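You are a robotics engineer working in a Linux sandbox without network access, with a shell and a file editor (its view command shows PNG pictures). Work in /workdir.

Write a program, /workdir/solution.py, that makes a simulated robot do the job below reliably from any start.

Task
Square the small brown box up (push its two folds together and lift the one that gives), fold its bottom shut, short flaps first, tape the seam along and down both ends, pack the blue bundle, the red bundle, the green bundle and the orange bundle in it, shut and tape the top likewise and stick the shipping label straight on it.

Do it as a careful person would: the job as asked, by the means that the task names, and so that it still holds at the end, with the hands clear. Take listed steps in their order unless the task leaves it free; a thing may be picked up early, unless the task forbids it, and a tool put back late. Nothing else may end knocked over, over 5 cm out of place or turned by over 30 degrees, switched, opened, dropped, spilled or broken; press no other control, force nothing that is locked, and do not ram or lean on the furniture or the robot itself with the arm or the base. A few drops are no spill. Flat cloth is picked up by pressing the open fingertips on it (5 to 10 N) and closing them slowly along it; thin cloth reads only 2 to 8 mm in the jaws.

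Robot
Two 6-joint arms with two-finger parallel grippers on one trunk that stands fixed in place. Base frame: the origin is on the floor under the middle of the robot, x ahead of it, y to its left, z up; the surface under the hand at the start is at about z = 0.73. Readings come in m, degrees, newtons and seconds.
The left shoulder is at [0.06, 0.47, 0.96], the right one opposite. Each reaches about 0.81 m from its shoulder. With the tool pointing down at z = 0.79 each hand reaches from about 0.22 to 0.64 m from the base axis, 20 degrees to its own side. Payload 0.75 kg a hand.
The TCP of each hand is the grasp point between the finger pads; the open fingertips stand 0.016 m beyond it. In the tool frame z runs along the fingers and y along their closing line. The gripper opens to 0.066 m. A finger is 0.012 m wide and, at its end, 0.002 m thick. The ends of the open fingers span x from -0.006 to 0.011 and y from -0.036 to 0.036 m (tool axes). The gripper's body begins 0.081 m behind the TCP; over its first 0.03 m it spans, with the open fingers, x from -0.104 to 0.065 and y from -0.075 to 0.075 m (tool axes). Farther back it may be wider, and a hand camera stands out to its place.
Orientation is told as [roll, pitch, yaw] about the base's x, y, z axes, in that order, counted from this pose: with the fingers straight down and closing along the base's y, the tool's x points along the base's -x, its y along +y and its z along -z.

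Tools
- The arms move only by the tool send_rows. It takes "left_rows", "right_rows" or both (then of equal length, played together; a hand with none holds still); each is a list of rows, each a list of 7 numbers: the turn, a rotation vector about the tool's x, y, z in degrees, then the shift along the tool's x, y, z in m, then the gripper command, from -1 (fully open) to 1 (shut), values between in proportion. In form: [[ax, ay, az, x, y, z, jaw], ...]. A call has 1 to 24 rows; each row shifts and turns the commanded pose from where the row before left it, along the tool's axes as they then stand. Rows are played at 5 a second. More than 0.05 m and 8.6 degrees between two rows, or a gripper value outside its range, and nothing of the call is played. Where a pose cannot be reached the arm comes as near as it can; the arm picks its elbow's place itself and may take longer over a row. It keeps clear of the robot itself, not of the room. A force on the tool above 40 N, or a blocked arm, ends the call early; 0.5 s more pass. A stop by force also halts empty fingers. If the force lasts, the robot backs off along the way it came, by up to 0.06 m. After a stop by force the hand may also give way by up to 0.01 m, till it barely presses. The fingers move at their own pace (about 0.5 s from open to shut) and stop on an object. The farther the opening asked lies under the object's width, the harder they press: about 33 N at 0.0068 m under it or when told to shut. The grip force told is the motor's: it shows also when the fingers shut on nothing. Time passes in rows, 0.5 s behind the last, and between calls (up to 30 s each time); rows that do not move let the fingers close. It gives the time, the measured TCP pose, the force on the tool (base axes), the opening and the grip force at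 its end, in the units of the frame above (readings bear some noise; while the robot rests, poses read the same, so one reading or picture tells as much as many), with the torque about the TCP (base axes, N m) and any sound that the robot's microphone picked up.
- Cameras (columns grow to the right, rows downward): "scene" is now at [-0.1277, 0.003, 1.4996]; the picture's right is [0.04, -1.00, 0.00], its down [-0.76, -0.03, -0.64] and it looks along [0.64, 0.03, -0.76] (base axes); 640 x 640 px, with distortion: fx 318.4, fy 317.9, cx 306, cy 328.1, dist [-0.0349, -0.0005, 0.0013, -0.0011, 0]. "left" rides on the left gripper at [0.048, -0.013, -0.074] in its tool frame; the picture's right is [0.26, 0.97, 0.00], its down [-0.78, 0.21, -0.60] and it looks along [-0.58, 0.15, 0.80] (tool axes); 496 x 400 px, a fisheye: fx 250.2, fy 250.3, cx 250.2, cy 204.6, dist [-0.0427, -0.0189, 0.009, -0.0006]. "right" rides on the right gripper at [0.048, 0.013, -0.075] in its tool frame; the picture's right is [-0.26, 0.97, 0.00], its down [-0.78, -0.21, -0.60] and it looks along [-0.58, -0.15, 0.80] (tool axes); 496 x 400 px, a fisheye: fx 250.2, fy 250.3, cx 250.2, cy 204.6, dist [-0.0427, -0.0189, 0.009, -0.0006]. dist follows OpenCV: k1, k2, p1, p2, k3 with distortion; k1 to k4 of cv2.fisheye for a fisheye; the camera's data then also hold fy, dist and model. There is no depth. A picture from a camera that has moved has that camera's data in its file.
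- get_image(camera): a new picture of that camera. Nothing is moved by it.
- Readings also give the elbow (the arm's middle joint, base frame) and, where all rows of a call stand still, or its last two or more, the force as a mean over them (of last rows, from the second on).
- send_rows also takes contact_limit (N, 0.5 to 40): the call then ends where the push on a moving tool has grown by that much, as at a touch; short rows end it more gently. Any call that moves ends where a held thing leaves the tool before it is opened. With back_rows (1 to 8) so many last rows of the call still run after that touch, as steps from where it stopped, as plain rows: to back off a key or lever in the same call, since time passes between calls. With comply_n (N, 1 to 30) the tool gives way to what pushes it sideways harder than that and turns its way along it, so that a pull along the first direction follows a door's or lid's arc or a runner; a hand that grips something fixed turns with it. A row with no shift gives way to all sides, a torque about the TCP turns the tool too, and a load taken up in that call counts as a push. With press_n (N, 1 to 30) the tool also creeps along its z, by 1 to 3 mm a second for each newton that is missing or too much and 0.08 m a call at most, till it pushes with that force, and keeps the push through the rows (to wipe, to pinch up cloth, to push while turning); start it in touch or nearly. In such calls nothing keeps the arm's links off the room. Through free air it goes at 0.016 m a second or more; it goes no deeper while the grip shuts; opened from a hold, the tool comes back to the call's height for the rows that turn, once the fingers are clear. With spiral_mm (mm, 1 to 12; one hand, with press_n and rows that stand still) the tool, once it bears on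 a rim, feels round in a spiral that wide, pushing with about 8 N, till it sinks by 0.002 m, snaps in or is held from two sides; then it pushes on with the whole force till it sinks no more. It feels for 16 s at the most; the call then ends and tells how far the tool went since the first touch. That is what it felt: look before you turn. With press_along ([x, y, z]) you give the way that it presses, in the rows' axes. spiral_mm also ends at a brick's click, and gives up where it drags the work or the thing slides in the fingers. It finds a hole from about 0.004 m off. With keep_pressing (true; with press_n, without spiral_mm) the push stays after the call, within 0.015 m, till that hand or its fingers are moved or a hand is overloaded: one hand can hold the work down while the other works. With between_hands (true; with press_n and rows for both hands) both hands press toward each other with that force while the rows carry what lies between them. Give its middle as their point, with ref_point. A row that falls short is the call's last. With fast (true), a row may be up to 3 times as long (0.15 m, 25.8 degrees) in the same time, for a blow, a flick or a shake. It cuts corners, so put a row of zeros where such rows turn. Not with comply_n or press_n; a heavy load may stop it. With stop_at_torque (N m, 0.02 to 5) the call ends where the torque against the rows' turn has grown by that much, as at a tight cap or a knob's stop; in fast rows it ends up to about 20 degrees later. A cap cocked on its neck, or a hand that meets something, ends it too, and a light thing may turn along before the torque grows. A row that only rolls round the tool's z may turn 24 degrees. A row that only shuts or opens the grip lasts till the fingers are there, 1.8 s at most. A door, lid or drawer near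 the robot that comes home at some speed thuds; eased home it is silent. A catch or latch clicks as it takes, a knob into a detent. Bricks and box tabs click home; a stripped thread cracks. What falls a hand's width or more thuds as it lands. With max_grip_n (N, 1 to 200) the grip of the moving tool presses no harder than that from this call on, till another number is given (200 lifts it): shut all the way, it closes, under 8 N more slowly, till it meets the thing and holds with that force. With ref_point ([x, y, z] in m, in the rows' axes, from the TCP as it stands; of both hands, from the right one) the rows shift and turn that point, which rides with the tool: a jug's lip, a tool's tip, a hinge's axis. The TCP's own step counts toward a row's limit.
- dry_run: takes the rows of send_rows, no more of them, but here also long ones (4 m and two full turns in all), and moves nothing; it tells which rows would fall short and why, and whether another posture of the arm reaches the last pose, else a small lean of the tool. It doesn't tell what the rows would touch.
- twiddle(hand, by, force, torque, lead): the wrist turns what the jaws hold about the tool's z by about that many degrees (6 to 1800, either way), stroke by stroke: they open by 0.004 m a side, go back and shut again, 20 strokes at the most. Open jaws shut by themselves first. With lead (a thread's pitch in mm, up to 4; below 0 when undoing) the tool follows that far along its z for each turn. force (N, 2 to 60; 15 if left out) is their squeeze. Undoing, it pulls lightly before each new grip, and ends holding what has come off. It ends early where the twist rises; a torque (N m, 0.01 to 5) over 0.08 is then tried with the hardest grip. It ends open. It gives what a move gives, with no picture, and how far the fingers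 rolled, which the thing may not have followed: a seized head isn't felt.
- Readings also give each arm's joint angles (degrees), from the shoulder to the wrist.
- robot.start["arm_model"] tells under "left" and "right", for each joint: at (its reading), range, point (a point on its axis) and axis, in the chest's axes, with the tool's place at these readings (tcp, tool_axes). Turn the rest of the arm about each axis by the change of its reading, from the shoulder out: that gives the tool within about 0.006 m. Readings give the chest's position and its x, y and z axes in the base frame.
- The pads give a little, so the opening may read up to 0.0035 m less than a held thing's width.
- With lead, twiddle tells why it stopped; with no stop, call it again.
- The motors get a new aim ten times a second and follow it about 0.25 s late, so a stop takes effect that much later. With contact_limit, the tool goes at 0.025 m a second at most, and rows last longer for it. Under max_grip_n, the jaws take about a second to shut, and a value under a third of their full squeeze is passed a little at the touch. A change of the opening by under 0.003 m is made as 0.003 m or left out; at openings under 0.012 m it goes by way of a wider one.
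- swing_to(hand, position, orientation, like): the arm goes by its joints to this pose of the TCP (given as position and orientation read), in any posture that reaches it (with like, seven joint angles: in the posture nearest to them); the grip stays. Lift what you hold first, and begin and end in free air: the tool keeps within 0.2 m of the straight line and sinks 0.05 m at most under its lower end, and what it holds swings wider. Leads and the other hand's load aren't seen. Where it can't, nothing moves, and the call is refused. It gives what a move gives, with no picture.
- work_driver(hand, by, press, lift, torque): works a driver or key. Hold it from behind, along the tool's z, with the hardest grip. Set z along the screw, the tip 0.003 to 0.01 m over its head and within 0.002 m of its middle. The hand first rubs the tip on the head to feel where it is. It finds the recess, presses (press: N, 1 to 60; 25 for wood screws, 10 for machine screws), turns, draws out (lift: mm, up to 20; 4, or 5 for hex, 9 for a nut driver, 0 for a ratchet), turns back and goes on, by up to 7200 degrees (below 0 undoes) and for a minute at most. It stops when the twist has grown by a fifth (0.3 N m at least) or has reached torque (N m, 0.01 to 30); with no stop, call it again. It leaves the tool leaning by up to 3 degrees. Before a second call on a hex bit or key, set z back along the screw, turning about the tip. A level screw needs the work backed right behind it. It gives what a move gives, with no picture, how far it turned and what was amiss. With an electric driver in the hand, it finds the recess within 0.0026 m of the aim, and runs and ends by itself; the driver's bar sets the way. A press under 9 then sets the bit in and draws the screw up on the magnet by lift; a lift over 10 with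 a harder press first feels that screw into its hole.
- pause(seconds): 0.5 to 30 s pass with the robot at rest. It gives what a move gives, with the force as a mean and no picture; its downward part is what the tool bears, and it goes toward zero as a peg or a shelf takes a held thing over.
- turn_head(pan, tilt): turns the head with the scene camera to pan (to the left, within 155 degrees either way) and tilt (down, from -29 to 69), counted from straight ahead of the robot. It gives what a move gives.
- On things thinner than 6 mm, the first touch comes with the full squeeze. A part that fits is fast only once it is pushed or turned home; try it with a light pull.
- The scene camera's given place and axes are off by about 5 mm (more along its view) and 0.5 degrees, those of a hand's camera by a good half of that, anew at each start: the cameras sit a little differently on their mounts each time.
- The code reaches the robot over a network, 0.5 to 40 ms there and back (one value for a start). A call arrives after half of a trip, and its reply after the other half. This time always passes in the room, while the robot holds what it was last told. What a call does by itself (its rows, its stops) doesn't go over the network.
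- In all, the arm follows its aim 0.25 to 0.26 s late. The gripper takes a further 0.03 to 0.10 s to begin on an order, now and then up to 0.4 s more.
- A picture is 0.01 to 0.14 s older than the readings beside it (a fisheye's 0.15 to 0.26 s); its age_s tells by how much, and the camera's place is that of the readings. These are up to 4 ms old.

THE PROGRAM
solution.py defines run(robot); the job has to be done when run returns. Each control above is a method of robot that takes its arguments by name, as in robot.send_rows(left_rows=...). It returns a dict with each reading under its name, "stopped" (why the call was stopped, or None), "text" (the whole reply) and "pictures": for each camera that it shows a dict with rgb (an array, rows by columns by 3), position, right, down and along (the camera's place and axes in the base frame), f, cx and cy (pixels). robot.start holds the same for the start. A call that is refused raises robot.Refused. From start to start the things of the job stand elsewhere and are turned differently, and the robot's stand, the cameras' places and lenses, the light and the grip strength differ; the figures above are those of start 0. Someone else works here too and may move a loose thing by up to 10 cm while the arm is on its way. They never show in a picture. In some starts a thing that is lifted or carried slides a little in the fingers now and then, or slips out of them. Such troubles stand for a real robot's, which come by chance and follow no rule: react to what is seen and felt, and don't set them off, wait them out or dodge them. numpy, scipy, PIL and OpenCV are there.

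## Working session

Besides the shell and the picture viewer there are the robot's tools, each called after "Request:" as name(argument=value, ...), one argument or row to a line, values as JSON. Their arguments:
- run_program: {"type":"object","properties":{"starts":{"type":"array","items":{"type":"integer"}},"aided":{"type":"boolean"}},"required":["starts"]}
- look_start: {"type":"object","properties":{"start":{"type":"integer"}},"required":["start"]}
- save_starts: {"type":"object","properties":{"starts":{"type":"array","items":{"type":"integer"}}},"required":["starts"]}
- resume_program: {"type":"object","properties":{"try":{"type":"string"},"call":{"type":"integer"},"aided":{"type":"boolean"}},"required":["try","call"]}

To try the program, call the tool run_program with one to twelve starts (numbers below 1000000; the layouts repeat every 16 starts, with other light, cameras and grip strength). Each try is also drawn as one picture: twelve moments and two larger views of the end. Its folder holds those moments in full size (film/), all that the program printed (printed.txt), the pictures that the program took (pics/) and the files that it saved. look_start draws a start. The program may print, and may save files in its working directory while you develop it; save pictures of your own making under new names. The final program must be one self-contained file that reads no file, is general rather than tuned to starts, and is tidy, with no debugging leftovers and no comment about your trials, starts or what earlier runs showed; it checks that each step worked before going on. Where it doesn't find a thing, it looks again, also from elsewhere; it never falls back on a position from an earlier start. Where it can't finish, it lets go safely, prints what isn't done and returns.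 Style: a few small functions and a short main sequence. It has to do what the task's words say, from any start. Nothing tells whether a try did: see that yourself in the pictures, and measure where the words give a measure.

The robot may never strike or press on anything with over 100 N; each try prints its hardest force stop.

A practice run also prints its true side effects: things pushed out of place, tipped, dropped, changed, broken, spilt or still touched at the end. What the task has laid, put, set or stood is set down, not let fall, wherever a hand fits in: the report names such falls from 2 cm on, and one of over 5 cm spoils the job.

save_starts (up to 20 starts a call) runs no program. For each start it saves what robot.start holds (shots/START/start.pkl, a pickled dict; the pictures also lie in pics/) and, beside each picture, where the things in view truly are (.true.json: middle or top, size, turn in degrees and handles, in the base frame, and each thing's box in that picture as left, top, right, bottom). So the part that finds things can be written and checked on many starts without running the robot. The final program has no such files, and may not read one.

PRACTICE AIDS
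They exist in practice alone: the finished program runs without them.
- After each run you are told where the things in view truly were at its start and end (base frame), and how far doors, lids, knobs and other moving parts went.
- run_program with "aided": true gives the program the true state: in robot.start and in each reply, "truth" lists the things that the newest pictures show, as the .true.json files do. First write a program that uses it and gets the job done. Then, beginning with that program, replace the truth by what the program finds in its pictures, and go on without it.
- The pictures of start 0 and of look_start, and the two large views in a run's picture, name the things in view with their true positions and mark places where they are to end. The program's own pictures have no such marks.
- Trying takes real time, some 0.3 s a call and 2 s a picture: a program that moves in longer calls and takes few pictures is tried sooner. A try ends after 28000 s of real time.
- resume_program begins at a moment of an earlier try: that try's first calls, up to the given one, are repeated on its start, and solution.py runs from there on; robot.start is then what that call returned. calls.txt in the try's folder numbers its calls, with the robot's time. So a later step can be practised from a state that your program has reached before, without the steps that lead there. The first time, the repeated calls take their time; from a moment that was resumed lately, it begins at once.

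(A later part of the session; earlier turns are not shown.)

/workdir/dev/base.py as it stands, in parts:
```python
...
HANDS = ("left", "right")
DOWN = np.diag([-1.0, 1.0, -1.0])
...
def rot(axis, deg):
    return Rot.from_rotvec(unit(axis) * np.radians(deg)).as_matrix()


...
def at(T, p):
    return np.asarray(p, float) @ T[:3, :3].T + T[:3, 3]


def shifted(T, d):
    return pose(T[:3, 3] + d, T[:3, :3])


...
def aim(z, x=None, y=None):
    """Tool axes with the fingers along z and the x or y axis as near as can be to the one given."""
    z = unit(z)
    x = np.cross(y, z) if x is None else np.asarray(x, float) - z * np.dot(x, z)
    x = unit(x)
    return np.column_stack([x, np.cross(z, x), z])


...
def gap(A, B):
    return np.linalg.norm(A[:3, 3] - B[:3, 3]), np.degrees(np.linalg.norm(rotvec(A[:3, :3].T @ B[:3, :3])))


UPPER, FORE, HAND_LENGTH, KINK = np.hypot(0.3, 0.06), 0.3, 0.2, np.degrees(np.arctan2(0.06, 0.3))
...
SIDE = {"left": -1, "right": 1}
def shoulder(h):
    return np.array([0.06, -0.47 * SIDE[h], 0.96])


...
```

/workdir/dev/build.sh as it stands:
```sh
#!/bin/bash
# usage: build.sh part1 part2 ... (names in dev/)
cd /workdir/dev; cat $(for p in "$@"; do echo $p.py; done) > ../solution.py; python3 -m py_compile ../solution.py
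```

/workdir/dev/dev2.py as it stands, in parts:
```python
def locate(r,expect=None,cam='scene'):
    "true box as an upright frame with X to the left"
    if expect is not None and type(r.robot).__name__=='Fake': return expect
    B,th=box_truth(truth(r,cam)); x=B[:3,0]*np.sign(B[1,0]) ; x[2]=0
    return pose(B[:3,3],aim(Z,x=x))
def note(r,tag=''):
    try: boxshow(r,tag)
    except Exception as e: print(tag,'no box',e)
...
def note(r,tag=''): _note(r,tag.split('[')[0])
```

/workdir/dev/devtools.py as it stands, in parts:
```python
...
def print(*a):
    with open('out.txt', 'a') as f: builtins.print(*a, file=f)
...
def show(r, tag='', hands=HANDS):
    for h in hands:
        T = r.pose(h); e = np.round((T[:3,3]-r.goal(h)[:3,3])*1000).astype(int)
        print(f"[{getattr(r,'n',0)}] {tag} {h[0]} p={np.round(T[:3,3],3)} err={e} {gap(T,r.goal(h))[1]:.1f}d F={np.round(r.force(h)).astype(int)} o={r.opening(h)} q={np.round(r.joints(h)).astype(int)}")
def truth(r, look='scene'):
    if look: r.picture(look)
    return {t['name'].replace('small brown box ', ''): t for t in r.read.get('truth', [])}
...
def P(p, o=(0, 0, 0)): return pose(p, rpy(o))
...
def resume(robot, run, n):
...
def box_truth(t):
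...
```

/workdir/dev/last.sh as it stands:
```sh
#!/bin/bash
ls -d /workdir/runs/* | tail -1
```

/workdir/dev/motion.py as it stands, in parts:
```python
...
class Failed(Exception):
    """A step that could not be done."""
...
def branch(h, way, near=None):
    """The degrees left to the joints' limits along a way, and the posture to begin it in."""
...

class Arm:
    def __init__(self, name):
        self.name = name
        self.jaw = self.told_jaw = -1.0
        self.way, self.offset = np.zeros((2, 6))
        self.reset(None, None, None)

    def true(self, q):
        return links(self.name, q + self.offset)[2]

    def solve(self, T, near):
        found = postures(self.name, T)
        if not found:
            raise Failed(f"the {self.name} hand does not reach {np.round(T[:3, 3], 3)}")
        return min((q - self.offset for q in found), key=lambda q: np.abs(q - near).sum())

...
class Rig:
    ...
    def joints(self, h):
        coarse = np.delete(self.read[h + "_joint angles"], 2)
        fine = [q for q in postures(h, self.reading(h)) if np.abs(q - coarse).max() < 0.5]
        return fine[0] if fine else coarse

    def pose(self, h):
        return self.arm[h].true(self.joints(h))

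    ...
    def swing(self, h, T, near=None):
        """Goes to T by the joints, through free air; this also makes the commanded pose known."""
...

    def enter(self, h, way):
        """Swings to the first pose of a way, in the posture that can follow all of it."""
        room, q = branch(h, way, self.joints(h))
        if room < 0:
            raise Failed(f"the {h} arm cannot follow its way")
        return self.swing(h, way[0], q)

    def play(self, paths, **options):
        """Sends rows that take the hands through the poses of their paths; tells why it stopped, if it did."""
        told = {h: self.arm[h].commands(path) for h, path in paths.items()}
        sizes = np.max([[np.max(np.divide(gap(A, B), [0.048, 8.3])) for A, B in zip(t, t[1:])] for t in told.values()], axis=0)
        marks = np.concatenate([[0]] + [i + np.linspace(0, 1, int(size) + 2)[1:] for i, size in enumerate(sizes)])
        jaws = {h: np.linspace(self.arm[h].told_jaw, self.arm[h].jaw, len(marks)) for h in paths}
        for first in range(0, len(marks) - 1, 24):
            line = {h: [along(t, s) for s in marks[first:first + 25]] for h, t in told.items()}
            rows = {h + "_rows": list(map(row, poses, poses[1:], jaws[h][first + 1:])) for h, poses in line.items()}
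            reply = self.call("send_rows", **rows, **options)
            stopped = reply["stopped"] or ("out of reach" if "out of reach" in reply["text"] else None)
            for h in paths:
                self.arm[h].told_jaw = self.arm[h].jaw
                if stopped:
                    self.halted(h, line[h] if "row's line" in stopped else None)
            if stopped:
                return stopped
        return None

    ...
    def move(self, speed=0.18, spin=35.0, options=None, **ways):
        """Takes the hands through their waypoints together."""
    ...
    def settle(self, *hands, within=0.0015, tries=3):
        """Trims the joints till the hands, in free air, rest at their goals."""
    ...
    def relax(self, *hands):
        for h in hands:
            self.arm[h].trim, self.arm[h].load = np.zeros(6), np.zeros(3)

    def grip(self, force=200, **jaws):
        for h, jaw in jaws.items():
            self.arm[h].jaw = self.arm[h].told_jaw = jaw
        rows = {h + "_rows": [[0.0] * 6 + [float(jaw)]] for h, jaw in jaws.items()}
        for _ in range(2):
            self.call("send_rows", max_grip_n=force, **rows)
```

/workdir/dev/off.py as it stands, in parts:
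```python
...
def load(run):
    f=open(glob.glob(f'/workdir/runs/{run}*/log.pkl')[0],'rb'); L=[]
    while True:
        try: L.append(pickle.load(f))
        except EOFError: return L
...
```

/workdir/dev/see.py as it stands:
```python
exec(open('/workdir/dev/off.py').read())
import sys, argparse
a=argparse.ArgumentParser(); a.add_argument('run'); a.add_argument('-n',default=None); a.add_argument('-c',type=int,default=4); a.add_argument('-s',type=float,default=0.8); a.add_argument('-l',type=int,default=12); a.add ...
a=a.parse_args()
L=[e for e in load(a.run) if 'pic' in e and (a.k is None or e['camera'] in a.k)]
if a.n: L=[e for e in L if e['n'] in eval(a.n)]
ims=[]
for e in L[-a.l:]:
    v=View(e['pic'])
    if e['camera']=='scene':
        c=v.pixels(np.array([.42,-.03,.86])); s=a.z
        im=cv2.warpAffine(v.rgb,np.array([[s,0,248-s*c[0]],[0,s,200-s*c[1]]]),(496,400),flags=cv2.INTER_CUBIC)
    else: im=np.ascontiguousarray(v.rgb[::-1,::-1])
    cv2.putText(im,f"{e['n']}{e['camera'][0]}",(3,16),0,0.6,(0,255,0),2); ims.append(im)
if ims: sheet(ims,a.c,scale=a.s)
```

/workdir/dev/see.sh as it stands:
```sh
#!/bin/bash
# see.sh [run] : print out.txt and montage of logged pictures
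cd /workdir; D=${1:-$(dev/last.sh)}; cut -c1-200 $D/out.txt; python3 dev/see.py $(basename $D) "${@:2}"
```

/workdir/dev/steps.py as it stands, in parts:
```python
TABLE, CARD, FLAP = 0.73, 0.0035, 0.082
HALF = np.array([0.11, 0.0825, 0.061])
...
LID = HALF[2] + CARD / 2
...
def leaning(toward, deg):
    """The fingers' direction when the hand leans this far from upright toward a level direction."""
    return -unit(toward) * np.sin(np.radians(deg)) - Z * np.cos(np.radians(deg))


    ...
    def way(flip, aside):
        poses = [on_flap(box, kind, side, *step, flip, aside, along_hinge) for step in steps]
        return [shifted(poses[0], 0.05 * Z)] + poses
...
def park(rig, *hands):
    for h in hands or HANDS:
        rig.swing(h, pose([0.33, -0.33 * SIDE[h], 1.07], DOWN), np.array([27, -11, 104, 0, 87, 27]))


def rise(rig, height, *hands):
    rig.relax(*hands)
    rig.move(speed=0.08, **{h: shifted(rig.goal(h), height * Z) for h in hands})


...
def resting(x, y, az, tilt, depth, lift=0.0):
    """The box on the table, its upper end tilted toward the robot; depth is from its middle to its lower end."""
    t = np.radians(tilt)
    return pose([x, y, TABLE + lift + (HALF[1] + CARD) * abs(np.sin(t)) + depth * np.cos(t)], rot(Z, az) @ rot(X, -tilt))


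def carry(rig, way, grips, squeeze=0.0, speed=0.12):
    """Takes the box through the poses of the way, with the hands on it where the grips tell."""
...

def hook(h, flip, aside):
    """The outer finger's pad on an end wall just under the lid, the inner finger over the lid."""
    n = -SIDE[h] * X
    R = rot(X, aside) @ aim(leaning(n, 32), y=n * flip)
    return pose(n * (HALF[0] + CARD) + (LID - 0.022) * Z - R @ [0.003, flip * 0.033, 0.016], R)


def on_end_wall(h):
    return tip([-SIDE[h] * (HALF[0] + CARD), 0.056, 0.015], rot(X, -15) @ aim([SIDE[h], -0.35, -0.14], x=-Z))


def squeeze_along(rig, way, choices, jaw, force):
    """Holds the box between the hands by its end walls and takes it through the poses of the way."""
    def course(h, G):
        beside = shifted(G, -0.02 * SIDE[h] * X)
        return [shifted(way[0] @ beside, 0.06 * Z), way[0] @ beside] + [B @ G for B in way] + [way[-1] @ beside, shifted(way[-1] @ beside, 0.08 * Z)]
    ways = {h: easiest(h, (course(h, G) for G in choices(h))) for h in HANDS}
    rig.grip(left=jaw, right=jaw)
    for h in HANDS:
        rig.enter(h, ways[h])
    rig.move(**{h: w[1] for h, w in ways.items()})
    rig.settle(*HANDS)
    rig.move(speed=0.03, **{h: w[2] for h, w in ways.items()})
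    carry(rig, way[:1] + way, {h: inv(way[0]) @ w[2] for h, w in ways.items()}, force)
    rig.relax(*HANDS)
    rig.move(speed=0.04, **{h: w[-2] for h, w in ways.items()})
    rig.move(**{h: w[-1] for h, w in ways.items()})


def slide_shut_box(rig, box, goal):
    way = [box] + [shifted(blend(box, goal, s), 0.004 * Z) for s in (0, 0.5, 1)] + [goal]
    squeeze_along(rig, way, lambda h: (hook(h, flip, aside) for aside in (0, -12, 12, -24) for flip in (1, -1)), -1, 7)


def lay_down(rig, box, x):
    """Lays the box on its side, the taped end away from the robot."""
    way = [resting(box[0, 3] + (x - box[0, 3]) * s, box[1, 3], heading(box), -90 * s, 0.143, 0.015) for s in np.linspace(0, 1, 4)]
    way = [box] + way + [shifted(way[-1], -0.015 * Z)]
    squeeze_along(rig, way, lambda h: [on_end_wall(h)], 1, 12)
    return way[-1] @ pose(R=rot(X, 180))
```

Request:
resume_program(
  try="047_start15",
  call=364,
  aided=true,
)

```text
start 15: the program ran to its end; ended at 405 s after 45 calls; force stops 0; side effects: none; picture: runs/053_start15/film.png
truly, at the start (base frame, m): small brown box middle [0.446, 0.022, 0.732], turned -90.0 degrees; blue bundle middle [0.291, 0.351, 0.78], turned -101.0 degrees; small brown box inside top [0.391, 0.022, 0.816], turned -90.0 degrees; red bundle middle [0.411, 0.281, 0.78], turned -86.0 degrees; green bundle middle [0.484, 0.33, 0.78], turned -79.0 degrees; orange bundle middle [0.586, 0.354, 0.78], turned 112.0 degrees; shipping label middle [0.521, -0.34, 0.805], turned -90.0 degrees; small brown box left bottom flap middle [0.347, 0.05, 0.739], turned to 0.0 degrees (shut 90.0, open 0.0); small brown box front bottom flap middle [0.343, 0.022, 0.732], turned to 0.0 degrees (shut 90.0, open 0.0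); small brown box left wall middle [0.446, 0.05, 0.739], turned to 2.0 degrees (shut 90.0, open 0.0); small brown box back bottom flap middle [0.343, -0.142, 0.741], turned to 0.0 degrees (shut 90.0, open 0.0); small brown box back wall middle [0.446, -0.142, 0.741], turned to 178.0 degrees (shut 90.0, open 0.0); small brown box left top flap middle [0.545, 0.05, 0.739], turned to 0.0 degrees (shut 90.0, open 0.0); small brown box front top flap middle [0.549, 0.022, 0.732], turned to 0.0 degrees (shut 90.0, open 0.0); small brown box back top flap middle [0.549, -0.142, 0.741], turned to 0.0 degrees (shut 90.0, open 0.0); leaflet middle [0.735, -0.06, 0.863], turned -90.0 degrees
truly, at the end (base frame, m): small brown box middle [0.522, -0.06, 0.9], turned -95.0 degrees; blue bundle middle [0.291, 0.351, 0.78], turned -101.0 degrees; small brown box inside top [0.576, -0.064, 0.816], turned -95.0 degrees; red bundle middle [0.401, 0.338, 0.78], turned -85.0 degrees; green bundle middle [0.484, 0.33, 0.78], turned -79.0 degrees; orange bundle middle [0.586, 0.354, 0.78], turned 112.0 degrees; shipping label middle [0.521, -0.34, 0.805], turned -90.0 degrees; small brown box right wall middle [0.512, -0.174, 0.816], turned to 87.7 degrees (shut 90.0, open 0.0); small brown box front top flap middle [0.42, -0.051, 0.9], turned to 0.6 degrees (shut 90.0, open 0.0); small brown box right top flap middle [0.414, -0.166, 0.816], turned to -0.0 degrees (shut 90.0, open 0.0); small brown box left top flap middle [0.433, 0.058, 0.816], turned to -1.0 degrees (shut 90.0, open 0.0); small brown box left wall middle [0.531, 0.049, 0.816], turned to 87.7 degrees (shut 90.0, open 0.0); small brown box left bottom flap middle [0.584, 0.002, 0.818], turned to 90.6 degrees (shut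 90.0, open 0.0); small brown box back bottom flap middle [0.582, -0.071, 0.774], turned to 90.2 degrees (shut 90.0, open 0.0); small brown box back wall middle [0.521, -0.066, 0.732], turned to 92.3 degrees (shut 90.0, open 0.0); label feeder middle [0.547, -0.34, 0.767], turned -90.0 degrees
truly, parts that move: small brown box left bottom flap turns from 90 (shut) to 0 (open) degrees: 0 at the start, 0 to 92.3 on the way, 90.6 at the end; small brown box front bottom flap turns from 90 (shut) to 0 (open) degrees: 0 at the start, 0 to 90.3 on the way, 90.3 at the end; small brown box left wall turns from 90 (shut) to 0 (open) degrees: 2 at the start, 2 to 87.7 on the way, 87.7 at the end; small brown box back bottom flap turns from 90 (shut) to 0 (open) degrees: 0 at the start, 0 to 90.3 on the way, 90.2 at the end; small brown box back wall turns from 90 (shut) to 0 (open) degrees: 178 at the start, 92.3 to 178 on the way, 92.3 at the end; small brown box left top flap turns from 90 (shut) to 0 (open) degrees: 0 at the start, -1 to 0 on the way, -1 at the end; small brown box front top flap turns from 90 (shut) to 0 (open) degrees: 0 at the start, 0 to 8 on the way, 0.6 at the end; small brown box back top flap turns from 90 (shut) to 0 (open) degrees: 0 at the start, 0 to 1.2 on the way, 1.2 at the end
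```

```bash
cd /workdir; dev/see.sh "" -l 15 -s 0.5 -c 5
```

```text
[376]  box=[ 0.39  -0.086  0.874] az=142 Z=[-0.  0. -1.] th=87.7 Bb90 Bt1 fb90 ft1 lb92 lt0 rt0 | l[3 0 3] r[-1 -1  1]
[378]  box=[ 0.392 -0.086  0.879] az=142 Z=[ 0.02 -0.01 -1.  ] th=87.7 Bb90 Bt1 fb90 ft1 lb92 lt0 rt0 | l[5 1 1] r[ 0 -1  3]
[380]  box=[ 0.393 -0.056  0.876] az=116 Z=[ 0.01  0.   -1.  ] th=87.7 Bb90 Bt1 fb90 lb92 lt0 rb92 rt0 | l[ 5 -1  3] r[-2  2  0]
[382]  box=[ 0.396 -0.028  0.876] az=92 Z=[ 0.01  0.01 -1.  ] th=87.7 Bb90 fb90 lb92 lt0 rb92 rt0 | l[ 2 -2  2] r[-3  4  0]
[384]  box=[ 0.397 -0.027  0.874] az=92 Z=[ 0. -0. -1.] th=87.7 Bb90 fb90 lb92 lt0 rb92 rt0 | l[ 4 -2  4] r[-2  4  3]
[396]  box=[ 0.399 -0.029  0.874] az=92 Z=[-0. -0. -1.] th=87.7 Bb90 fb90 ft1 lb92 lt0 rb92 rt0 | l[ 0  1 -1] r[ 2 -2  0]
[398]  box=[ 0.396 -0.029  0.881] az=92 Z=[-0.09  0.   -1.  ] th=87.7 Bb90 fb90 ft1 lb92 lt0 rb92 rt0 | l[-1  0 -3] r[ 1 -2 -2]
[400]  box=[ 0.408 -0.027  0.902] az=90 Z=[-0.71  0.01 -0.71] th=87.7 Bb90 fb90 ft1 lb92 lt0 rt0 | l[-2  0 -2] r[-6  2 -2]
[402]  box=[ 0.49  -0.046  0.816] az=83 Z=[-0.99  0.12 -0.  ] th=87.7 Bb90 Bt1 fb90 ft2 lb91 lt0 rt0 | l[-19 -18   4] r[-19  21   3]
[404]  box=[ 0.508 -0.042  0.816] az=84 Z=[-0.99  0.11  0.  ] th=87.7 Bb90 Bt1 fb90 ft4 lb91 lt0 rt0 | l[-17 -25  20] r[-16  28  25]
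[406]  box=[ 0.513 -0.042  0.816] az=84 Z=[-0.99  0.11 -0.  ] th=87.7 Bb90 Bt1 fb90 ft8 lb91 lt0 rt0 | l[-12 -25  34] r[-10  28  40]
[409]  box=[ 0.522 -0.063  0.816] az=85 Z=[-1.    0.08  0.  ] th=87.7 Bb90 fb90 ft1 lb91 lt-1 rt0 | l[2 4 1] r[ 2 -1  1]
[409]  l p=[0.463 0.125 0.959] err=[2 4 1] 0.5d F=[ 0  0 -4] o=0.0 q=[ 21  27  98 -96 -62 137]
[409]  r p=[ 0.472 -0.176  0.959] err=[ 2 -1  1] 0.0d F=[ 0  1 -4] o=0.0 q=[  14   28   97 -102  -71  136]
```

View /tmp/m.png

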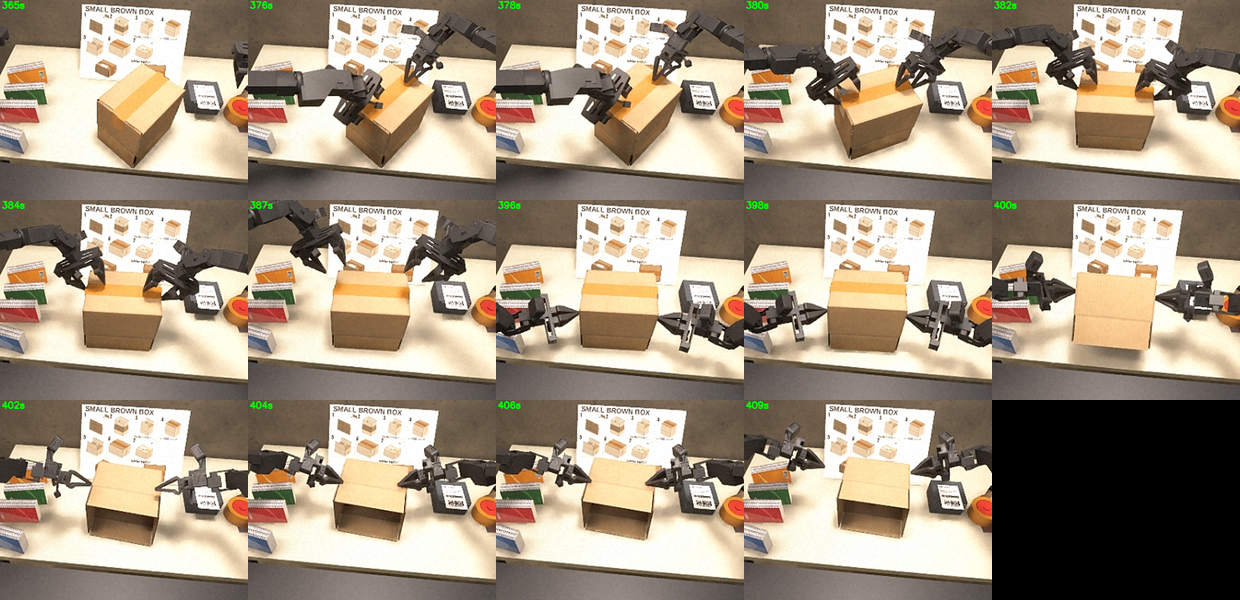

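```bash
cd /workdir
python3 - <<'EOF'
s=open('dev/steps.py').read()
a=s.index("def hook(h"); b=s.index("def squeeze_along")
s=s[:a]+'''def hook(h, spot, lean, flip, aside):
    """The outer finger's pad on an end wall, the inner finger beyond that wall's edge."""
    n = -SIDE[h] * X
    R = rot(X, aside) @ aim(leaning(n, lean), y=n * flip)
    return pose(n * (HALF[0] + CARD) + [0, *spot] - R @ [0.003, flip * 0.033, 0.016], R)


'''+s[b:]
s=s.replace("hook(h, flip, aside) for aside","hook(h, (0, LID - 0.022), 32, flip, aside) for aside")
s=s.replace("lambda h: [on_end_wall(h)], 1, 12)","lambda h: (hook(h, (0.058, 0.02), 54, flip, -55) for flip in (-SIDE[h], SIDE[h])), -1, 10)")
open('dev/steps.py','w').write(s)
EOF
cat > dev/e27.py <<'EOF'
def run(robot):
    r = resume(robot,'053',387); box=locate(r,resting(.40,-.03,90,0,.143))
    for h in HANDS:
        for f in (1,-1): print(h,f,(box@hook(h,(0.058,0.02),54,f,-55))[:3,0])
    B=lay_down(r,box,0.45); note(r); show(r)
EOF
dev/build.sh base motion devtools steps dev2 e27; python3 dev/fake.py 053 387 | tail -20; cat /tmp/fake/out.txt | cut -c1-150
```

```text
dry ok: calls 24 time 20
left 1 [-0.5736  0.     -0.8192]
left -1 [ 0.5736 -0.      0.8192]
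right 1 [ 0.5736 -0.      0.8192]
right -1 [-0.5736  0.     -0.8192]
[398]  box=[ 0.397 -0.027  0.874] az=92 Z=[ 0. -0. -1.] th=87.7 Bb90 fb90 lb92 lt0 rb92 rt0 | l[-10 -17  11] r[-7 16 10]
[400]  box=[ 0.397 -0.027  0.874] az=92 Z=[ 0. -0. -1.] th=87.7 Bb90 fb90 lb92 lt0 rb92 rt0 | l[-10 -17  20] r[-8 16 17]
[402]  box=[ 0.397 -0.027  0.874] az=92 Z=[ 0. -0. -1.] th=87.7 Bb90 fb90 lb92 lt0 rb92 rt0 | l[ -7 -14  12] r[-5 13 11]
[404]  box=[ 0.397 -0.027  0.874] az=92 Z=[ 0. -0. -1.] th=87.7 Bb90 fb90 lb92 lt0 rb92 rt0 | l[ -9 -18  13] r[-7 18 12]
[406]  box=[ 0.397 -0.027  0.874] az=92 Z=[ 0. -0. -1.] th=87.7 Bb90 fb90 lb92 lt0 rb92 rt0 | l[-12 -24  15] r[-9 25 13]
[408]  box=[ 0.397 -0.027  0.874] az=92 Z=[ 0. -0. -1.] th=87.7 Bb90 fb90 lb92 lt0 rb92 rt0 | l[-14 -23  10] r[-11  24   9]
[411]  box=[ 0.397 -0.027  0.874] az=92 Z=[ 0. -0. -1.] th=87.7 Bb90 fb90 lb92 lt0 rb92 rt0 | l[ 2  2 28] r[ 2 -2 25]
[411]  l p=[0.49  0.099 1.013] err=[ 2  2 28] 3.0d F=[ 0  0 -5] o=0.066 q=[  23   40   59 -118  -84   31]
[411]  r p=[ 0.496 -0.159  1.007] err=[ 2 -2 25] 2.9d F=[ 0  1 -5] o=0.066 q=[17 36 66 61 88 25]
```

Request:
resume_program(
  try="053_start15",
  call=387,
  aided=true,
)

```text
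start 15: the program ran to its end; ended at 407 s after 25 calls; force stops 0; side effects: none; picture: runs/054_start15/film.png
truly, at the start (base frame, m): small brown box middle [0.446, 0.022, 0.732], turned -90.0 degrees; blue bundle middle [0.291, 0.351, 0.78], turned -101.0 degrees; small brown box inside top [0.391, 0.022, 0.816], turned -90.0 degrees; red bundle middle [0.411, 0.281, 0.78], turned -86.0 degrees; green bundle middle [0.484, 0.33, 0.78], turned -79.0 degrees; orange bundle middle [0.586, 0.354, 0.78], turned 112.0 degrees; shipping label middle [0.521, -0.34, 0.805], turned -90.0 degrees; small brown box left bottom flap middle [0.347, 0.05, 0.739], turned to 0.0 degrees (shut 90.0, open 0.0); small brown box front bottom flap middle [0.343, 0.022, 0.732], turned to 0.0 degrees (shut 90.0, open 0.0); small brown box left wall middle [0.446, 0.05, 0.739], turned to 2.0 degrees (shut 90.0, open 0.0); small brown box back bottom flap middle [0.343, -0.142, 0.741], turned to 0.0 degrees (shut 90.0, open 0.0); small brown box back wall middle [0.446, -0.142, 0.741], turned to 178.0 degrees (shut 90.0, open 0.0); small brown box left top flap middle [0.545, 0.05, 0.739], turned to 0.0 degrees (shut 90.0, open 0.0); small brown box front top flap middle [0.549, 0.022, 0.732], turned to 0.0 degrees (shut 90.0, open 0.0); small brown box back top flap middle [0.549, -0.142, 0.741], turned to 0.0 degrees (shut 90.0, open 0.0); leaflet middle [0.735, -0.06, 0.863], turned -90.0 degrees
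truly, at the end (base frame, m): small brown box middle [0.458, -0.026, 0.9], turned -94.0 degrees; blue bundle middle [0.291, 0.351, 0.78], turned -101.0 degrees; small brown box inside top [0.513, -0.029, 0.816], turned -94.0 degrees; red bundle middle [0.401, 0.338, 0.78], turned -85.0 degrees; green bundle middle [0.484, 0.33, 0.78], turned -79.0 degrees; orange bundle middle [0.586, 0.354, 0.78], turned 112.0 degrees; shipping label middle [0.521, -0.34, 0.805], turned -90.0 degrees; small brown box right wall middle [0.451, -0.141, 0.816], turned to 87.7 degrees (shut 90.0, open 0.0); small brown box left wall middle [0.465, 0.083, 0.816], turned to 87.7 degrees (shut 90.0, open 0.0); small brown box front bottom flap middle [0.519, -0.03, 0.858], turned to 90.3 degrees (shut 90.0, open 0.0); small brown box left bottom flap middle [0.519, 0.037, 0.818], turned to 90.8 degrees (shut 90.0, open 0.0); small brown box front top flap middle [0.356, -0.019, 0.899], turned to 1.1 degrees (shut 90.0, open 0.0); small brown box left top flap middle [0.367, 0.089, 0.816], turned to 0.0 degrees (shut 90.0, open 0.0); small brown box right top flap middle [0.353, -0.134, 0.816], turned to -0.0 degrees (shut 90.0, open 0.0); small brown box back bottom flap middle [0.518, -0.036, 0.774], turned to 90.2 degrees (shut 90.0, open 0.0); small brown box back wall middle [0.458, -0.032, 0.732], turned to 92.3 degrees (shut 90.0, open 0.0)
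truly, parts that move: small brown box left bottom flap turns from 90 (shut) to 0 (open) degrees: 0 at the start, 0 to 92.3 on the way, 90.8 at the end; small brown box front bottom flap turns from 90 (shut) to 0 (open) degrees: 0 at the start, 0 to 90.3 on the way, 90.3 at the end; small brown box left wall turns from 90 (shut) to 0 (open) degrees: 2 at the start, 2 to 87.7 on the way, 87.7 at the end; small brown box back bottom flap turns from 90 (shut) to 0 (open) degrees: 0 at the start, 0 to 90.3 on the way, 90.2 at the end; small brown box back wall turns from 90 (shut) to 0 (open) degrees: 178 at the start, 92.3 to 178 on the way, 92.3 at the end; small brown box left top flap turns from 90 (shut) to 0 (open) degrees: 0 at the start, 0 to 0 on the way, 0 at the end; small brown box front top flap turns from 90 (shut) to 0 (open) degrees: 0 at the start, 0 to 1.3 on the way, 1.1 at the end; small brown box back top flap turns from 90 (shut) to 0 (open) degrees: 0 at the start, 0 to 1.2 on the way, 1.2 at the end
```

```bash
cd /workdir; dev/see.sh "" -l 8 -s 0.6 -c 4
```

```text
left 1 [-0.5733 -0.0186 -0.8192]
left -1 [0.5733 0.0186 0.8192]
right 1 [0.5733 0.0186 0.8192]
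right -1 [-0.5733 -0.0186 -0.8192]
[399]  box=[ 0.396 -0.026  0.874] az=92 Z=[-0.  0. -1.] th=87.7 Bb90 fb90 ft1 lb92 lt0 rb91 rt0 | l[ 1  1 -1] r[ 3 -2  1]
[401]  box=[ 0.393 -0.025  0.881] az=92 Z=[-0.09 -0.   -1.  ] th=87.7 Bb90 fb90 ft1 lb92 lt0 rb91 rt0 | l[ 0  2 -3] r[ 2 -1  0]
[403]  box=[ 0.396 -0.024  0.899] az=88 Z=[-0.86  0.06 -0.51] th=87.7 Bb90 Bt1 fb90 ft1 lb91 lt0 rt0 | l[-1  0 -2] r[-3  1  1]
[405]  box=[ 0.433 -0.026  0.89 ] az=87 Z=[-0.92  0.07 -0.37] th=87.7 Bb90 fb90 ft1 lb91 lt0 rt0 | l[-2  0 -2] r[-4  1  0]
[407]  box=[ 0.462 -0.027  0.829] az=86 Z=[-1.    0.08 -0.05] th=87.7 Bb90 Bt1 fb90 ft1 lb91 lt0 rt0 | l[-3 -1 -1] r[-5  1 -1]
[409]  box=[ 0.461 -0.027  0.819] az=85 Z=[-1.    0.08  0.  ] th=87.7 Bb90 fb90 ft1 lb91 lt0 rt0 | l[1 1 2] r[-3  1  7]
[412]  box=[ 0.458 -0.029  0.816] az=86 Z=[-1.    0.06 -0.  ] th=87.7 Bb90 fb90 ft1 lb91 lt0 rt0 | l[1 2 2] r[ 1 -3  2]
[412]  l p=[0.485 0.103 0.988] err=[1 2 2] 0.2d F=[ 5 -2 -4] o=0.0655 q=[  23   39   65 -118  -82   30]
[412]  r p=[ 0.499 -0.156  0.984] err=[ 1 -3  2] 0.4d F=[ 4  2 -3] o=0.0655 q=[17 41 62 60 90 26]
```

View /tmp/m.png

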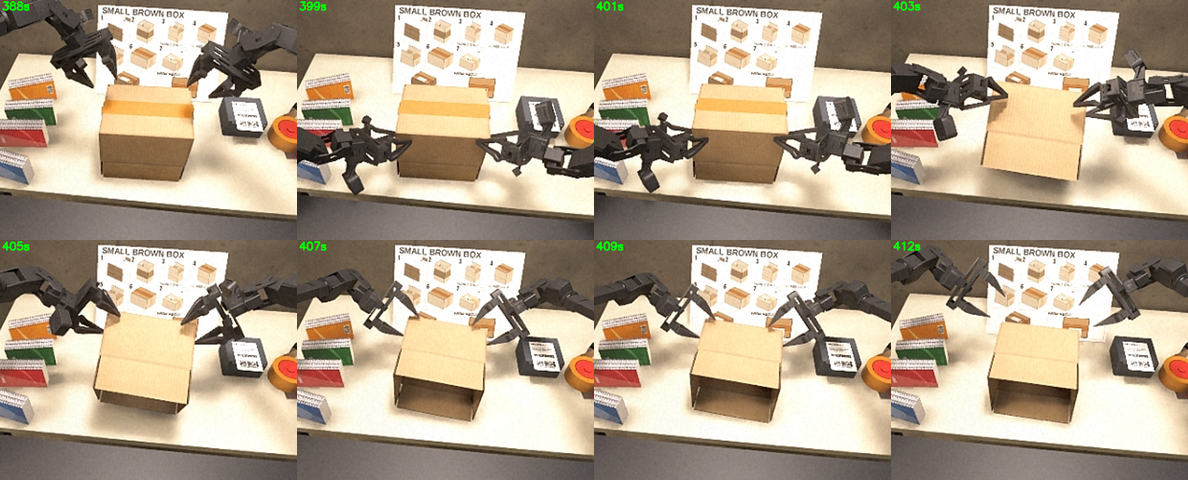

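```bash
cd /workdir
cat >> dev/steps.py <<'EOF'


def pinch(h, lean):
    """The fingers on either face of a short flap, the hand leaning away from the robot by this much."""
    return pose([-SIDE[h] * (HALF[0] + CARD / 2), 0, 0.123], rot(X, lean) @ aim(-Z, x=Y))


def stand_up(rig, box, depth, goal):
    """Takes the lying box by its short flaps and stands it on its far end, with a new grip half way."""
    x, y = (box[:2, 3] + goal[:2, 3]) / 2
    half = resting(max(x, 0.42), y, 90, 45, depth)
    first = [box, shifted(box, 0.01 * Z), resting(box[0, 3], y, 90, 68, depth, 0.01), shifted(half, 0.01 * Z), half]
    second = [half, shifted(half, 0.01 * Z), resting((x + goal[0, 3]) / 2, y, 90, 22, depth, 0.01), resting(*goal[:2, 3], 90, 0, depth, 0.012), shifted(goal, 0.012 * Z), goal]
    grips = {h: pinch(h, 45) for h in HANDS}
    rig.grip(left=-1, right=-1)
    for h in HANDS:
        rig.enter(h, [shifted(box @ grips[h], [-0.07, 0, 0.12])] + [B @ grips[h] for B in first])
    rig.move(**{h: box @ grips[h] @ pose([0, 0, -0.07]) for h in HANDS})
    rig.move(speed=0.06, **{h: box @ grips[h] for h in HANDS})
    rig.grip(left=1, right=1)
    carry(rig, first, grips)
    for h in HANDS:
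        grips[h] = pinch(h, -10)
        rig.grip(**{h: 0.3})
        rig.move(**{h: half @ grips[h]})
        rig.grip(**{h: 1})
    carry(rig, second, grips)
    rig.grip(left=0, right=0)
    rise(rig, 0.045, *HANDS)
EOF
cat > dev/e30.py <<'EOF'
def lying(r,expect):
    if type(r.robot).__name__=='Fake': return expect
    B,th=box_truth(truth(r)); x=B[:3,0]*np.sign(B[1,0]); z=B[:3,2]*-np.sign(B[0,2]); return pose(B[:3,3],aim(z,x=x))
def run(robot):
    r = resume(robot,'054',412); box=lying(r,resting(.458,-.029,86,90,.0645))
    goal=resting(.36,.04,90,0,.0645); stand_up(r,box,.0645,goal); park(r); note(r)
    for c in ([.30,.30,1.0],[.5,.3,1.0]):
        r.swing('left',P(c,(0,-20,0))); r.settle('left'); t=truth(r,'left')
    print([v for k,v in t.items() if 'bundle' in k])
EOF
dev/build.sh base motion devtools steps dev2 e30; python3 dev/fake.py 054 412 | tail -20
```

```text
dry ok: calls 52 time 43
```

Request:
resume_program(
  try="054_start15",
  call=412,
  aided=true,
)

```text
start 15: the program crashed; ended at 421 s after 10 calls; force stops 2, the hardest at 44 N; side effects: ship left top is still touched; ship right top is still touched; ship front top is still touched; picture: runs/055_start15/film.png
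truly, at the start (base frame, m): small brown box middle [0.446, 0.022, 0.732], turned -90.0 degrees; blue bundle middle [0.291, 0.351, 0.78], turned -101.0 degrees; small brown box inside top [0.391, 0.022, 0.816], turned -90.0 degrees; red bundle middle [0.411, 0.281, 0.78], turned -86.0 degrees; green bundle middle [0.484, 0.33, 0.78], turned -79.0 degrees; orange bundle middle [0.586, 0.354, 0.78], turned 112.0 degrees; shipping label middle [0.521, -0.34, 0.805], turned -90.0 degrees; small brown box left bottom flap middle [0.347, 0.05, 0.739], turned to 0.0 degrees (shut 90.0, open 0.0); small brown box front bottom flap middle [0.343, 0.022, 0.732], turned to 0.0 degrees (shut 90.0, open 0.0); small brown box left wall middle [0.446, 0.05, 0.739], turned to 2.0 degrees (shut 90.0, open 0.0); small brown box back bottom flap middle [0.343, -0.142, 0.741], turned to 0.0 degrees (shut 90.0, open 0.0); small brown box back wall middle [0.446, -0.142, 0.741], turned to 178.0 degrees (shut 90.0, open 0.0); small brown box left top flap middle [0.545, 0.05, 0.739], turned to 0.0 degrees (shut 90.0, open 0.0); small brown box front top flap middle [0.549, 0.022, 0.732], turned to 0.0 degrees (shut 90.0, open 0.0); small brown box back top flap middle [0.549, -0.142, 0.741], turned to 0.0 degrees (shut 90.0, open 0.0); leaflet middle [0.735, -0.06, 0.863], turned -90.0 degrees
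truly, at the end (base frame, m): small brown box middle [0.439, -0.026, 0.9], turned -89.0 degrees; blue bundle middle [0.291, 0.351, 0.78], turned -101.0 degrees; red bundle middle [0.401, 0.338, 0.78], turned -85.0 degrees; green bundle middle [0.484, 0.33, 0.78], turned -79.0 degrees; orange bundle middle [0.586, 0.354, 0.78], turned 112.0 degrees; shipping label middle [0.521, -0.34, 0.805], turned -90.0 degrees; small brown box right top flap middle [0.343, -0.138, 0.816], turned to 6.6 degrees (shut 90.0, open 0.0); small brown box left top flap middle [0.338, 0.083, 0.816], turned to -3.3 degrees (shut 90.0, open 0.0); small brown box left wall middle [0.437, 0.082, 0.816], turned to 87.7 degrees (shut 90.0, open 0.0); small brown box front top flap middle [0.356, -0.028, 0.865], turned to 57.4 degrees (shut 90.0, open 0.0); small brown box right wall middle [0.441, -0.141, 0.816], turned to 87.7 degrees (shut 90.0, open 0.0); small brown box back top flap middle [0.337, -0.035, 0.732], turned to 0.9 degrees (shut 90.0, open 0.0); small brown box left bottom flap middle [0.494, 0.041, 0.818], turned to 90.6 degrees (shut 90.0, open 0.0); small brown box right bottom flap middle [0.497, -0.098, 0.815], turned to 90.0 degrees (shut 90.0, open 0.0); small brown box front bottom flap middle [0.499, -0.025, 0.859], turned to 90.3 degrees (shut 90.0, open 0.0); small brown box back wall middle [0.439, -0.033, 0.732], turned to 92.3 degrees (shut 90.0, open 0.0)
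truly, parts that move: small brown box left bottom flap turns from 90 (shut) to 0 (open) degrees: 0 at the start, 0 to 92.3 on the way, 90.6 at the end; small brown box front bottom flap turns from 90 (shut) to 0 (open) degrees: 0 at the start, 0 to 90.3 on the way, 90.3 at the end; small brown box left wall turns from 90 (shut) to 0 (open) degrees: 2 at the start, 2 to 87.7 on the way, 87.7 at the end; small brown box back bottom flap turns from 90 (shut) to 0 (open) degrees: 0 at the start, 0 to 90.3 on the way, 90.2 at the end; small brown box back wall turns from 90 (shut) to 0 (open) degrees: 178 at the start, 92.3 to 178 on the way, 92.3 at the end; small brown box left top flap turns from 90 (shut) to 0 (open) degrees: 0 at the start, -5.6 to 0 on the way, -3.3 at the end; small brown box front top flap turns from 90 (shut) to 0 (open) degrees: 0 at the start, 0 to 65.3 on the way, 57.4 at the end; small brown box back top flap turns from 90 (shut) to 0 (open) degrees: 0 at the start, 0 to 1.1 on the way, 0.9 at the end
Traceback (most recent call last):
  File "solution.py", line 655, in run
    goal=resting(.36,.04,90,0,.0645); stand_up(r,box,.0645,goal); park(r); note(r)
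                                      ~~~~~~~~^^^^^^^^^^^^^^^^^^
  File "solution.py", line 616, in stand_up
    carry(rig, first, grips)
    ~~~~~^^^^^^^^^^^^^^^^^^^
  File "solution.py", line 552, in carry
    raise Failed("the box met something")
<run_path>.Failed: the box met something
```

```bash
cd /workdir; dev/see.sh "" -l 12 -s 0.6 -c 4
```

```text
   STOP 419 stopped in row 5 (left hand): the force on the tool passed its limit at 40 N (the readings are 
   STOP 422 stopped in row 4 (left hand): the force on the tool passed its limit at 44 N (the readings are 
```

View /tmp/m.png

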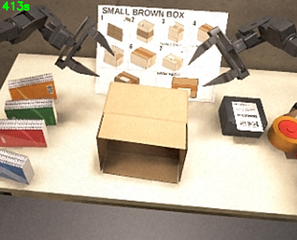

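```bash
cd /workdir; ls runs/055*/film; python3 - <<'EOF'
exec(open('dev/off.py').read())
for e in load('055'):
    if e['n']>411: 
        r=e['read']; print(e['n'],e['name'],r['time_s'],r['left_position'],r['left_orientation'],r['left_contact_force'],r['right_position'],r['right_contact_force'],np.round(r['left_joint angles']),np.round(r['right_joint angles']))
EOF
```

```text
00_384s.png
01_384s.png
02_405s.png
03_405s.png
04_405s.png
05_407s.png
06_407s.png
07_408s.png
08_408s.png
09_408s.png
10_421s.png
11_421s.png
412 get_image 407.4 [0.4847, 0.1025, 0.9876] [54.2, -35.0, -178.2] [5.1, -1.9, -3.7] [0.4986, -0.1558, 0.9839] [4.0, 1.7, -3.0] [  23.   39.    0.   65. -118.  -82.   30.] [17. 41.  0. 62. 60. 90. 26.]
413 get_image 407.4 [0.4848, 0.1025, 0.9881] [54.3, -34.9, -178.1] [5.1, -2.5, -2.6] [0.4985, -0.1558, 0.984] [4.8, 1.8, -1.8] [  23.   39.    0.   65. -118.  -82.   30.] [17. 41.  0. 62. 60. 90. 26.]
414 send_rows 408.3 [0.4856, 0.1023, 0.9903] [54.4, -34.5, -178.0] [8.4, -3.5, -1.9] [0.4985, -0.1558, 0.9844] [5.8, 1.6, -3.7] [  23.   39.    0.   65. -118.  -81.   30.] [17. 41.  0. 62. 60. 90. 26.]
415 send_rows 409.0 [0.4855, 0.1023, 0.9904] [54.4, -34.5, -178.0] [8.6, -2.9, -1.7] [0.4984, -0.1559, 0.9846] [4.8, 1.7, -2.7] [  23.   39.    0.   65. -118.  -81.   30.] [17. 41.  0. 62. 60. 90. 26.]
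416 swing_to 412.5 [0.2721, 0.0897, 0.9366] [0.4, -45.2, -3.9] [2.1, -7.6, -2.0] [0.4986, -0.1559, 0.9856] [4.7, 1.5, -2.0] [ 79.  13.   0. 109. -54.  58. 106.] [17. 41.  0. 62. 60. 90. 26.]
417 swing_to 415.4 [0.2719, 0.0906, 0.9367] [0.5, -45.2, -3.9] [2.2, -7.4, -1.7] [0.2583, -0.1326, 0.936] [2.0, 7.7, -1.4] [ 79.  13.   0. 110. -54.  58. 106.] [ 81.   9.   0. 116. -52.  62. 113.]
418 send_rows 416.5 [0.3017, 0.0876, 0.8942] [-4.7, -47.7, 0.5] [-5.3, 8.4, 27.5] [0.2818, -0.1274, 0.8768] [-4.6, -0.6, 11.3] [ 76.  19.   0. 112. -64.  51. 118.] [ 78.  17.   0. 118. -61.  55. 124.]
419 send_rows 417.9 [0.3262, 0.0775, 0.8905] [-7.9, -49.0, 3.2] [2.3, -1.7, 0.4] [0.2977, -0.1363, 0.8428] [0.0, 1.6, -4.1] [ 73.  21.   0. 110. -68.  48. 120.] [ 74.  22.   0. 118. -63.  51. 125.]
420 send_rows 419.0 [0.3261, 0.0772, 0.8927] [-8.1, -49.2, 3.0] [2.4, -1.9, 1.0] [0.295, -0.135, 0.8435] [0.9, 2.3, -0.7] [ 73.  21.   0. 110. -68.  48. 120.] [ 75.  22.   0. 118. -63.  52. 124.]
421 send_rows 419.7 [0.3261, 0.0772, 0.8927] [-8.1, -49.2, 3.0] [2.9, -2.2, 1.0] [0.2949, -0.135, 0.8435] [-0.9, 3.1, -0.1] [ 73.  21.   0. 110. -68.  48. 120.] [ 75.  22.   0. 118. -63.  52. 124.]
422 send_rows 421.0 [0.3496, 0.0785, 0.892] [-7.7, -50.9, 2.8] [3.5, -4.8, -0.9] [0.3147, -0.133, 0.8423] [2.6, 6.3, -0.5] [ 70.  22.   0. 109. -71.  47. 120.] [ 72.  24.   0. 117. -67.  50. 125.]
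```

View /workdir/runs/055_start15/film.png

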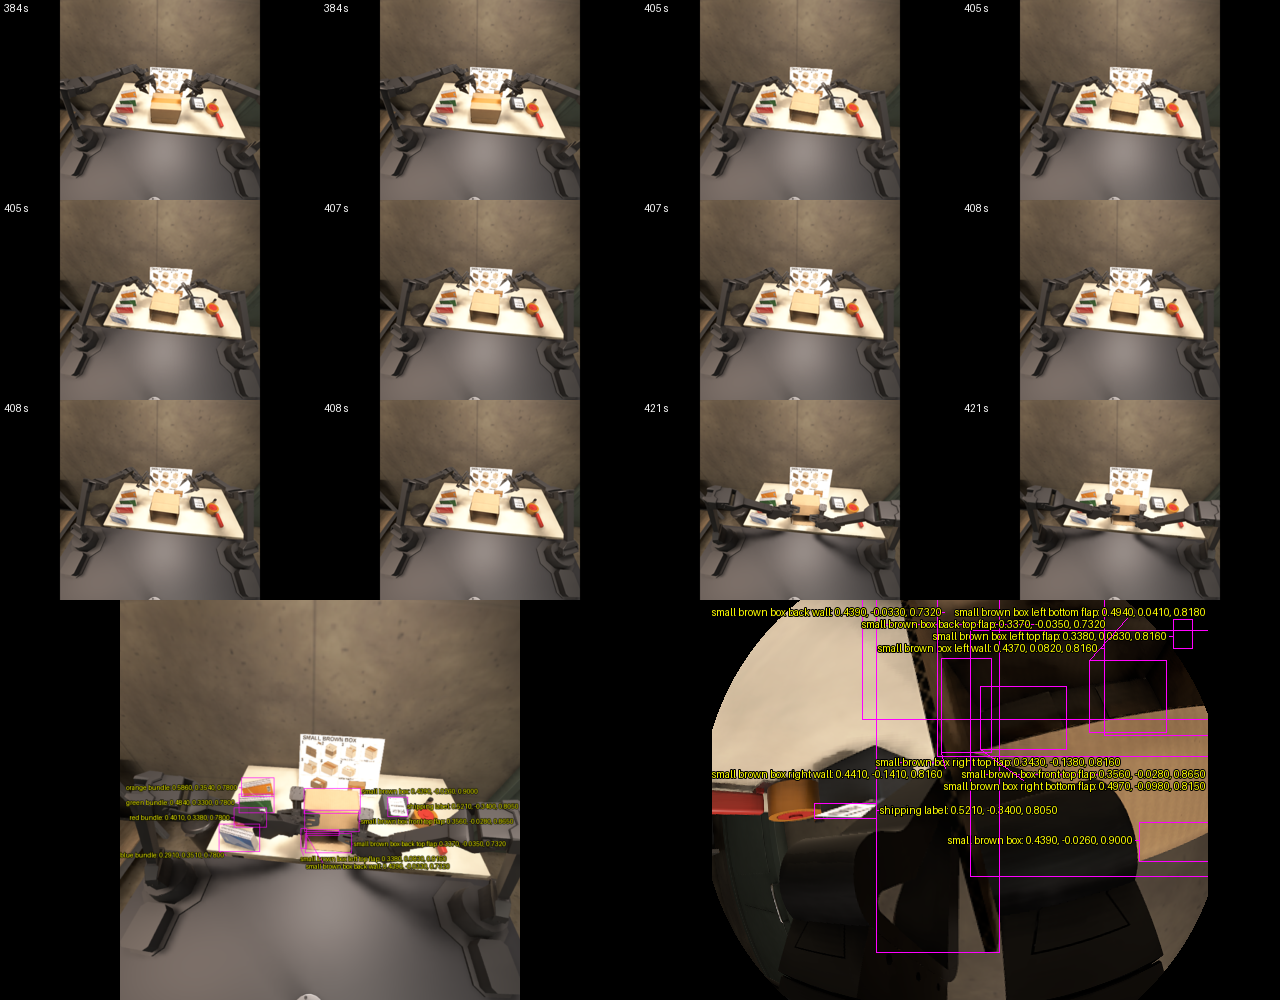

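```bash
cd /workdir; python3 - <<'EOF'
s=open('dev/motion.py').read()
s=s.replace('''class Arm:
''','''def corners(*spans):
    return np.array(np.meshgrid(*spans)).reshape(3, -1).T


HAND = np.vstack([corners((-0.003, 0.009), (-0.036, 0.036), 0.017), corners((-0.026, 0.028), (-0.059, 0.059), -0.045),
                  corners((-0.035, 0.02), (-0.075, 0.075), (-0.1, -0.068)), corners((-0.11, -0.06), (-0.022, 0.022), (-0.135, -0.09)),
                  corners(0.062, (-0.03, 0.03), (-0.09, -0.065)), corners((-0.04, 0.04), (-0.04, 0.04), -0.23)])
CLEAR, REACH = 0.965, 0.585
PARKED = np.array([27.0, -11, 104, 0, 87, 27])


class Arm:
''')
s=s.replace('''        self.way, self.offset = np.zeros((2, 6))
''','''        self.way, self.offset = np.zeros((2, 6))
        self.held = np.zeros((0, 3))
''')
s=s.replace('''    def solve(self, T, near):
''','''    def lowest(self, T):
        return at(T, np.vstack([HAND, self.held]))[:, 2].min()

    def aloft(self, T):
        """T, raised till the hand is above everything on the table, and drawn in if the arm is too short for that."""
        T = shifted(T, max(0, CLEAR - self.lowest(T)) * Z)
        out = at(T, -HAND_LENGTH * Z) - shoulder(self.name)
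        spare = np.sqrt(max(REACH ** 2 - out[2] ** 2, 0)) / np.hypot(*out[:2]) - 1
        return shifted(T, min(spare, 0) * out * [1, 1, 0])

    def solve(self, T, near):
''')
a=s.index("    def enter(self"); b=s.index("    def play(self")
s=s[:a]+'''    def travel(self, h, q):
        """Raises the hand and swings it to a posture, turning the wrist off to the side where it would dip."""
        arm = self.arm[h]
        if arm.goal is not None and arm.lowest(arm.goal) < CLEAR - 0.005:
            self.relax(h)
            self.move(**{h: arm.aloft(arm.goal)})
        now = self.joints(h)
        old, new = (np.r_[PARKED[:3], p[3:]] for p in (now, q))
        for route in ([now, q], [now, new, q], [now, old, q], [now, old, new, q]):
            if min(arm.lowest(arm.true(p)) for a, b in zip(route, route[1:]) for p in np.linspace(a, b, 15)) > CLEAR - 0.02:
                break
        for p in route[1:]:
            if self.swing(h, arm.true(p), p):
                raise Failed(f"the {h} arm met something")

    def enter(self, h, way):
        """Comes down on the first pose of a way, in the posture that can follow all of it."""
        above = self.arm[h].aloft(way[0])
        room, q = branch(h, [above] + way, self.joints(h))
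        if room < 0:
            raise Failed(f"the {h} arm cannot follow its way")
        self.travel(h, q - self.arm[h].offset)
        if gap(above, way[0])[0] > 0.001:
            self.move(**{h: way[0]})

'''+s[b:]
open('dev/motion.py','w').write(s)
s=open('dev/steps.py').read()
s=s.replace("        rig.swing(h, pose([0.33, -0.33 * SIDE[h], 1.07], DOWN), np.array([27, -11, 104, 0, 87, 27]))","        rig.travel(h, PARKED)")
s=s.replace("rig.enter(h, [shifted(box @ grips[h], [-0.07, 0, 0.12])] + [B @ grips[h] for B in first])\n    rig.move(**{h: box @ grips[h] @ pose([0, 0, -0.07]) for h in HANDS})\n","rig.enter(h, [box @ grips[h] @ pose([0, 0, -0.08])] + [B @ grips[h] for B in first])\n")
open('dev/steps.py','w').write(s)
EOF
dev/build.sh base motion devtools steps dev2 e30; python3 dev/fake.py 054 412 | tail -20
```

```text
dry ok: calls 58 time 50
```

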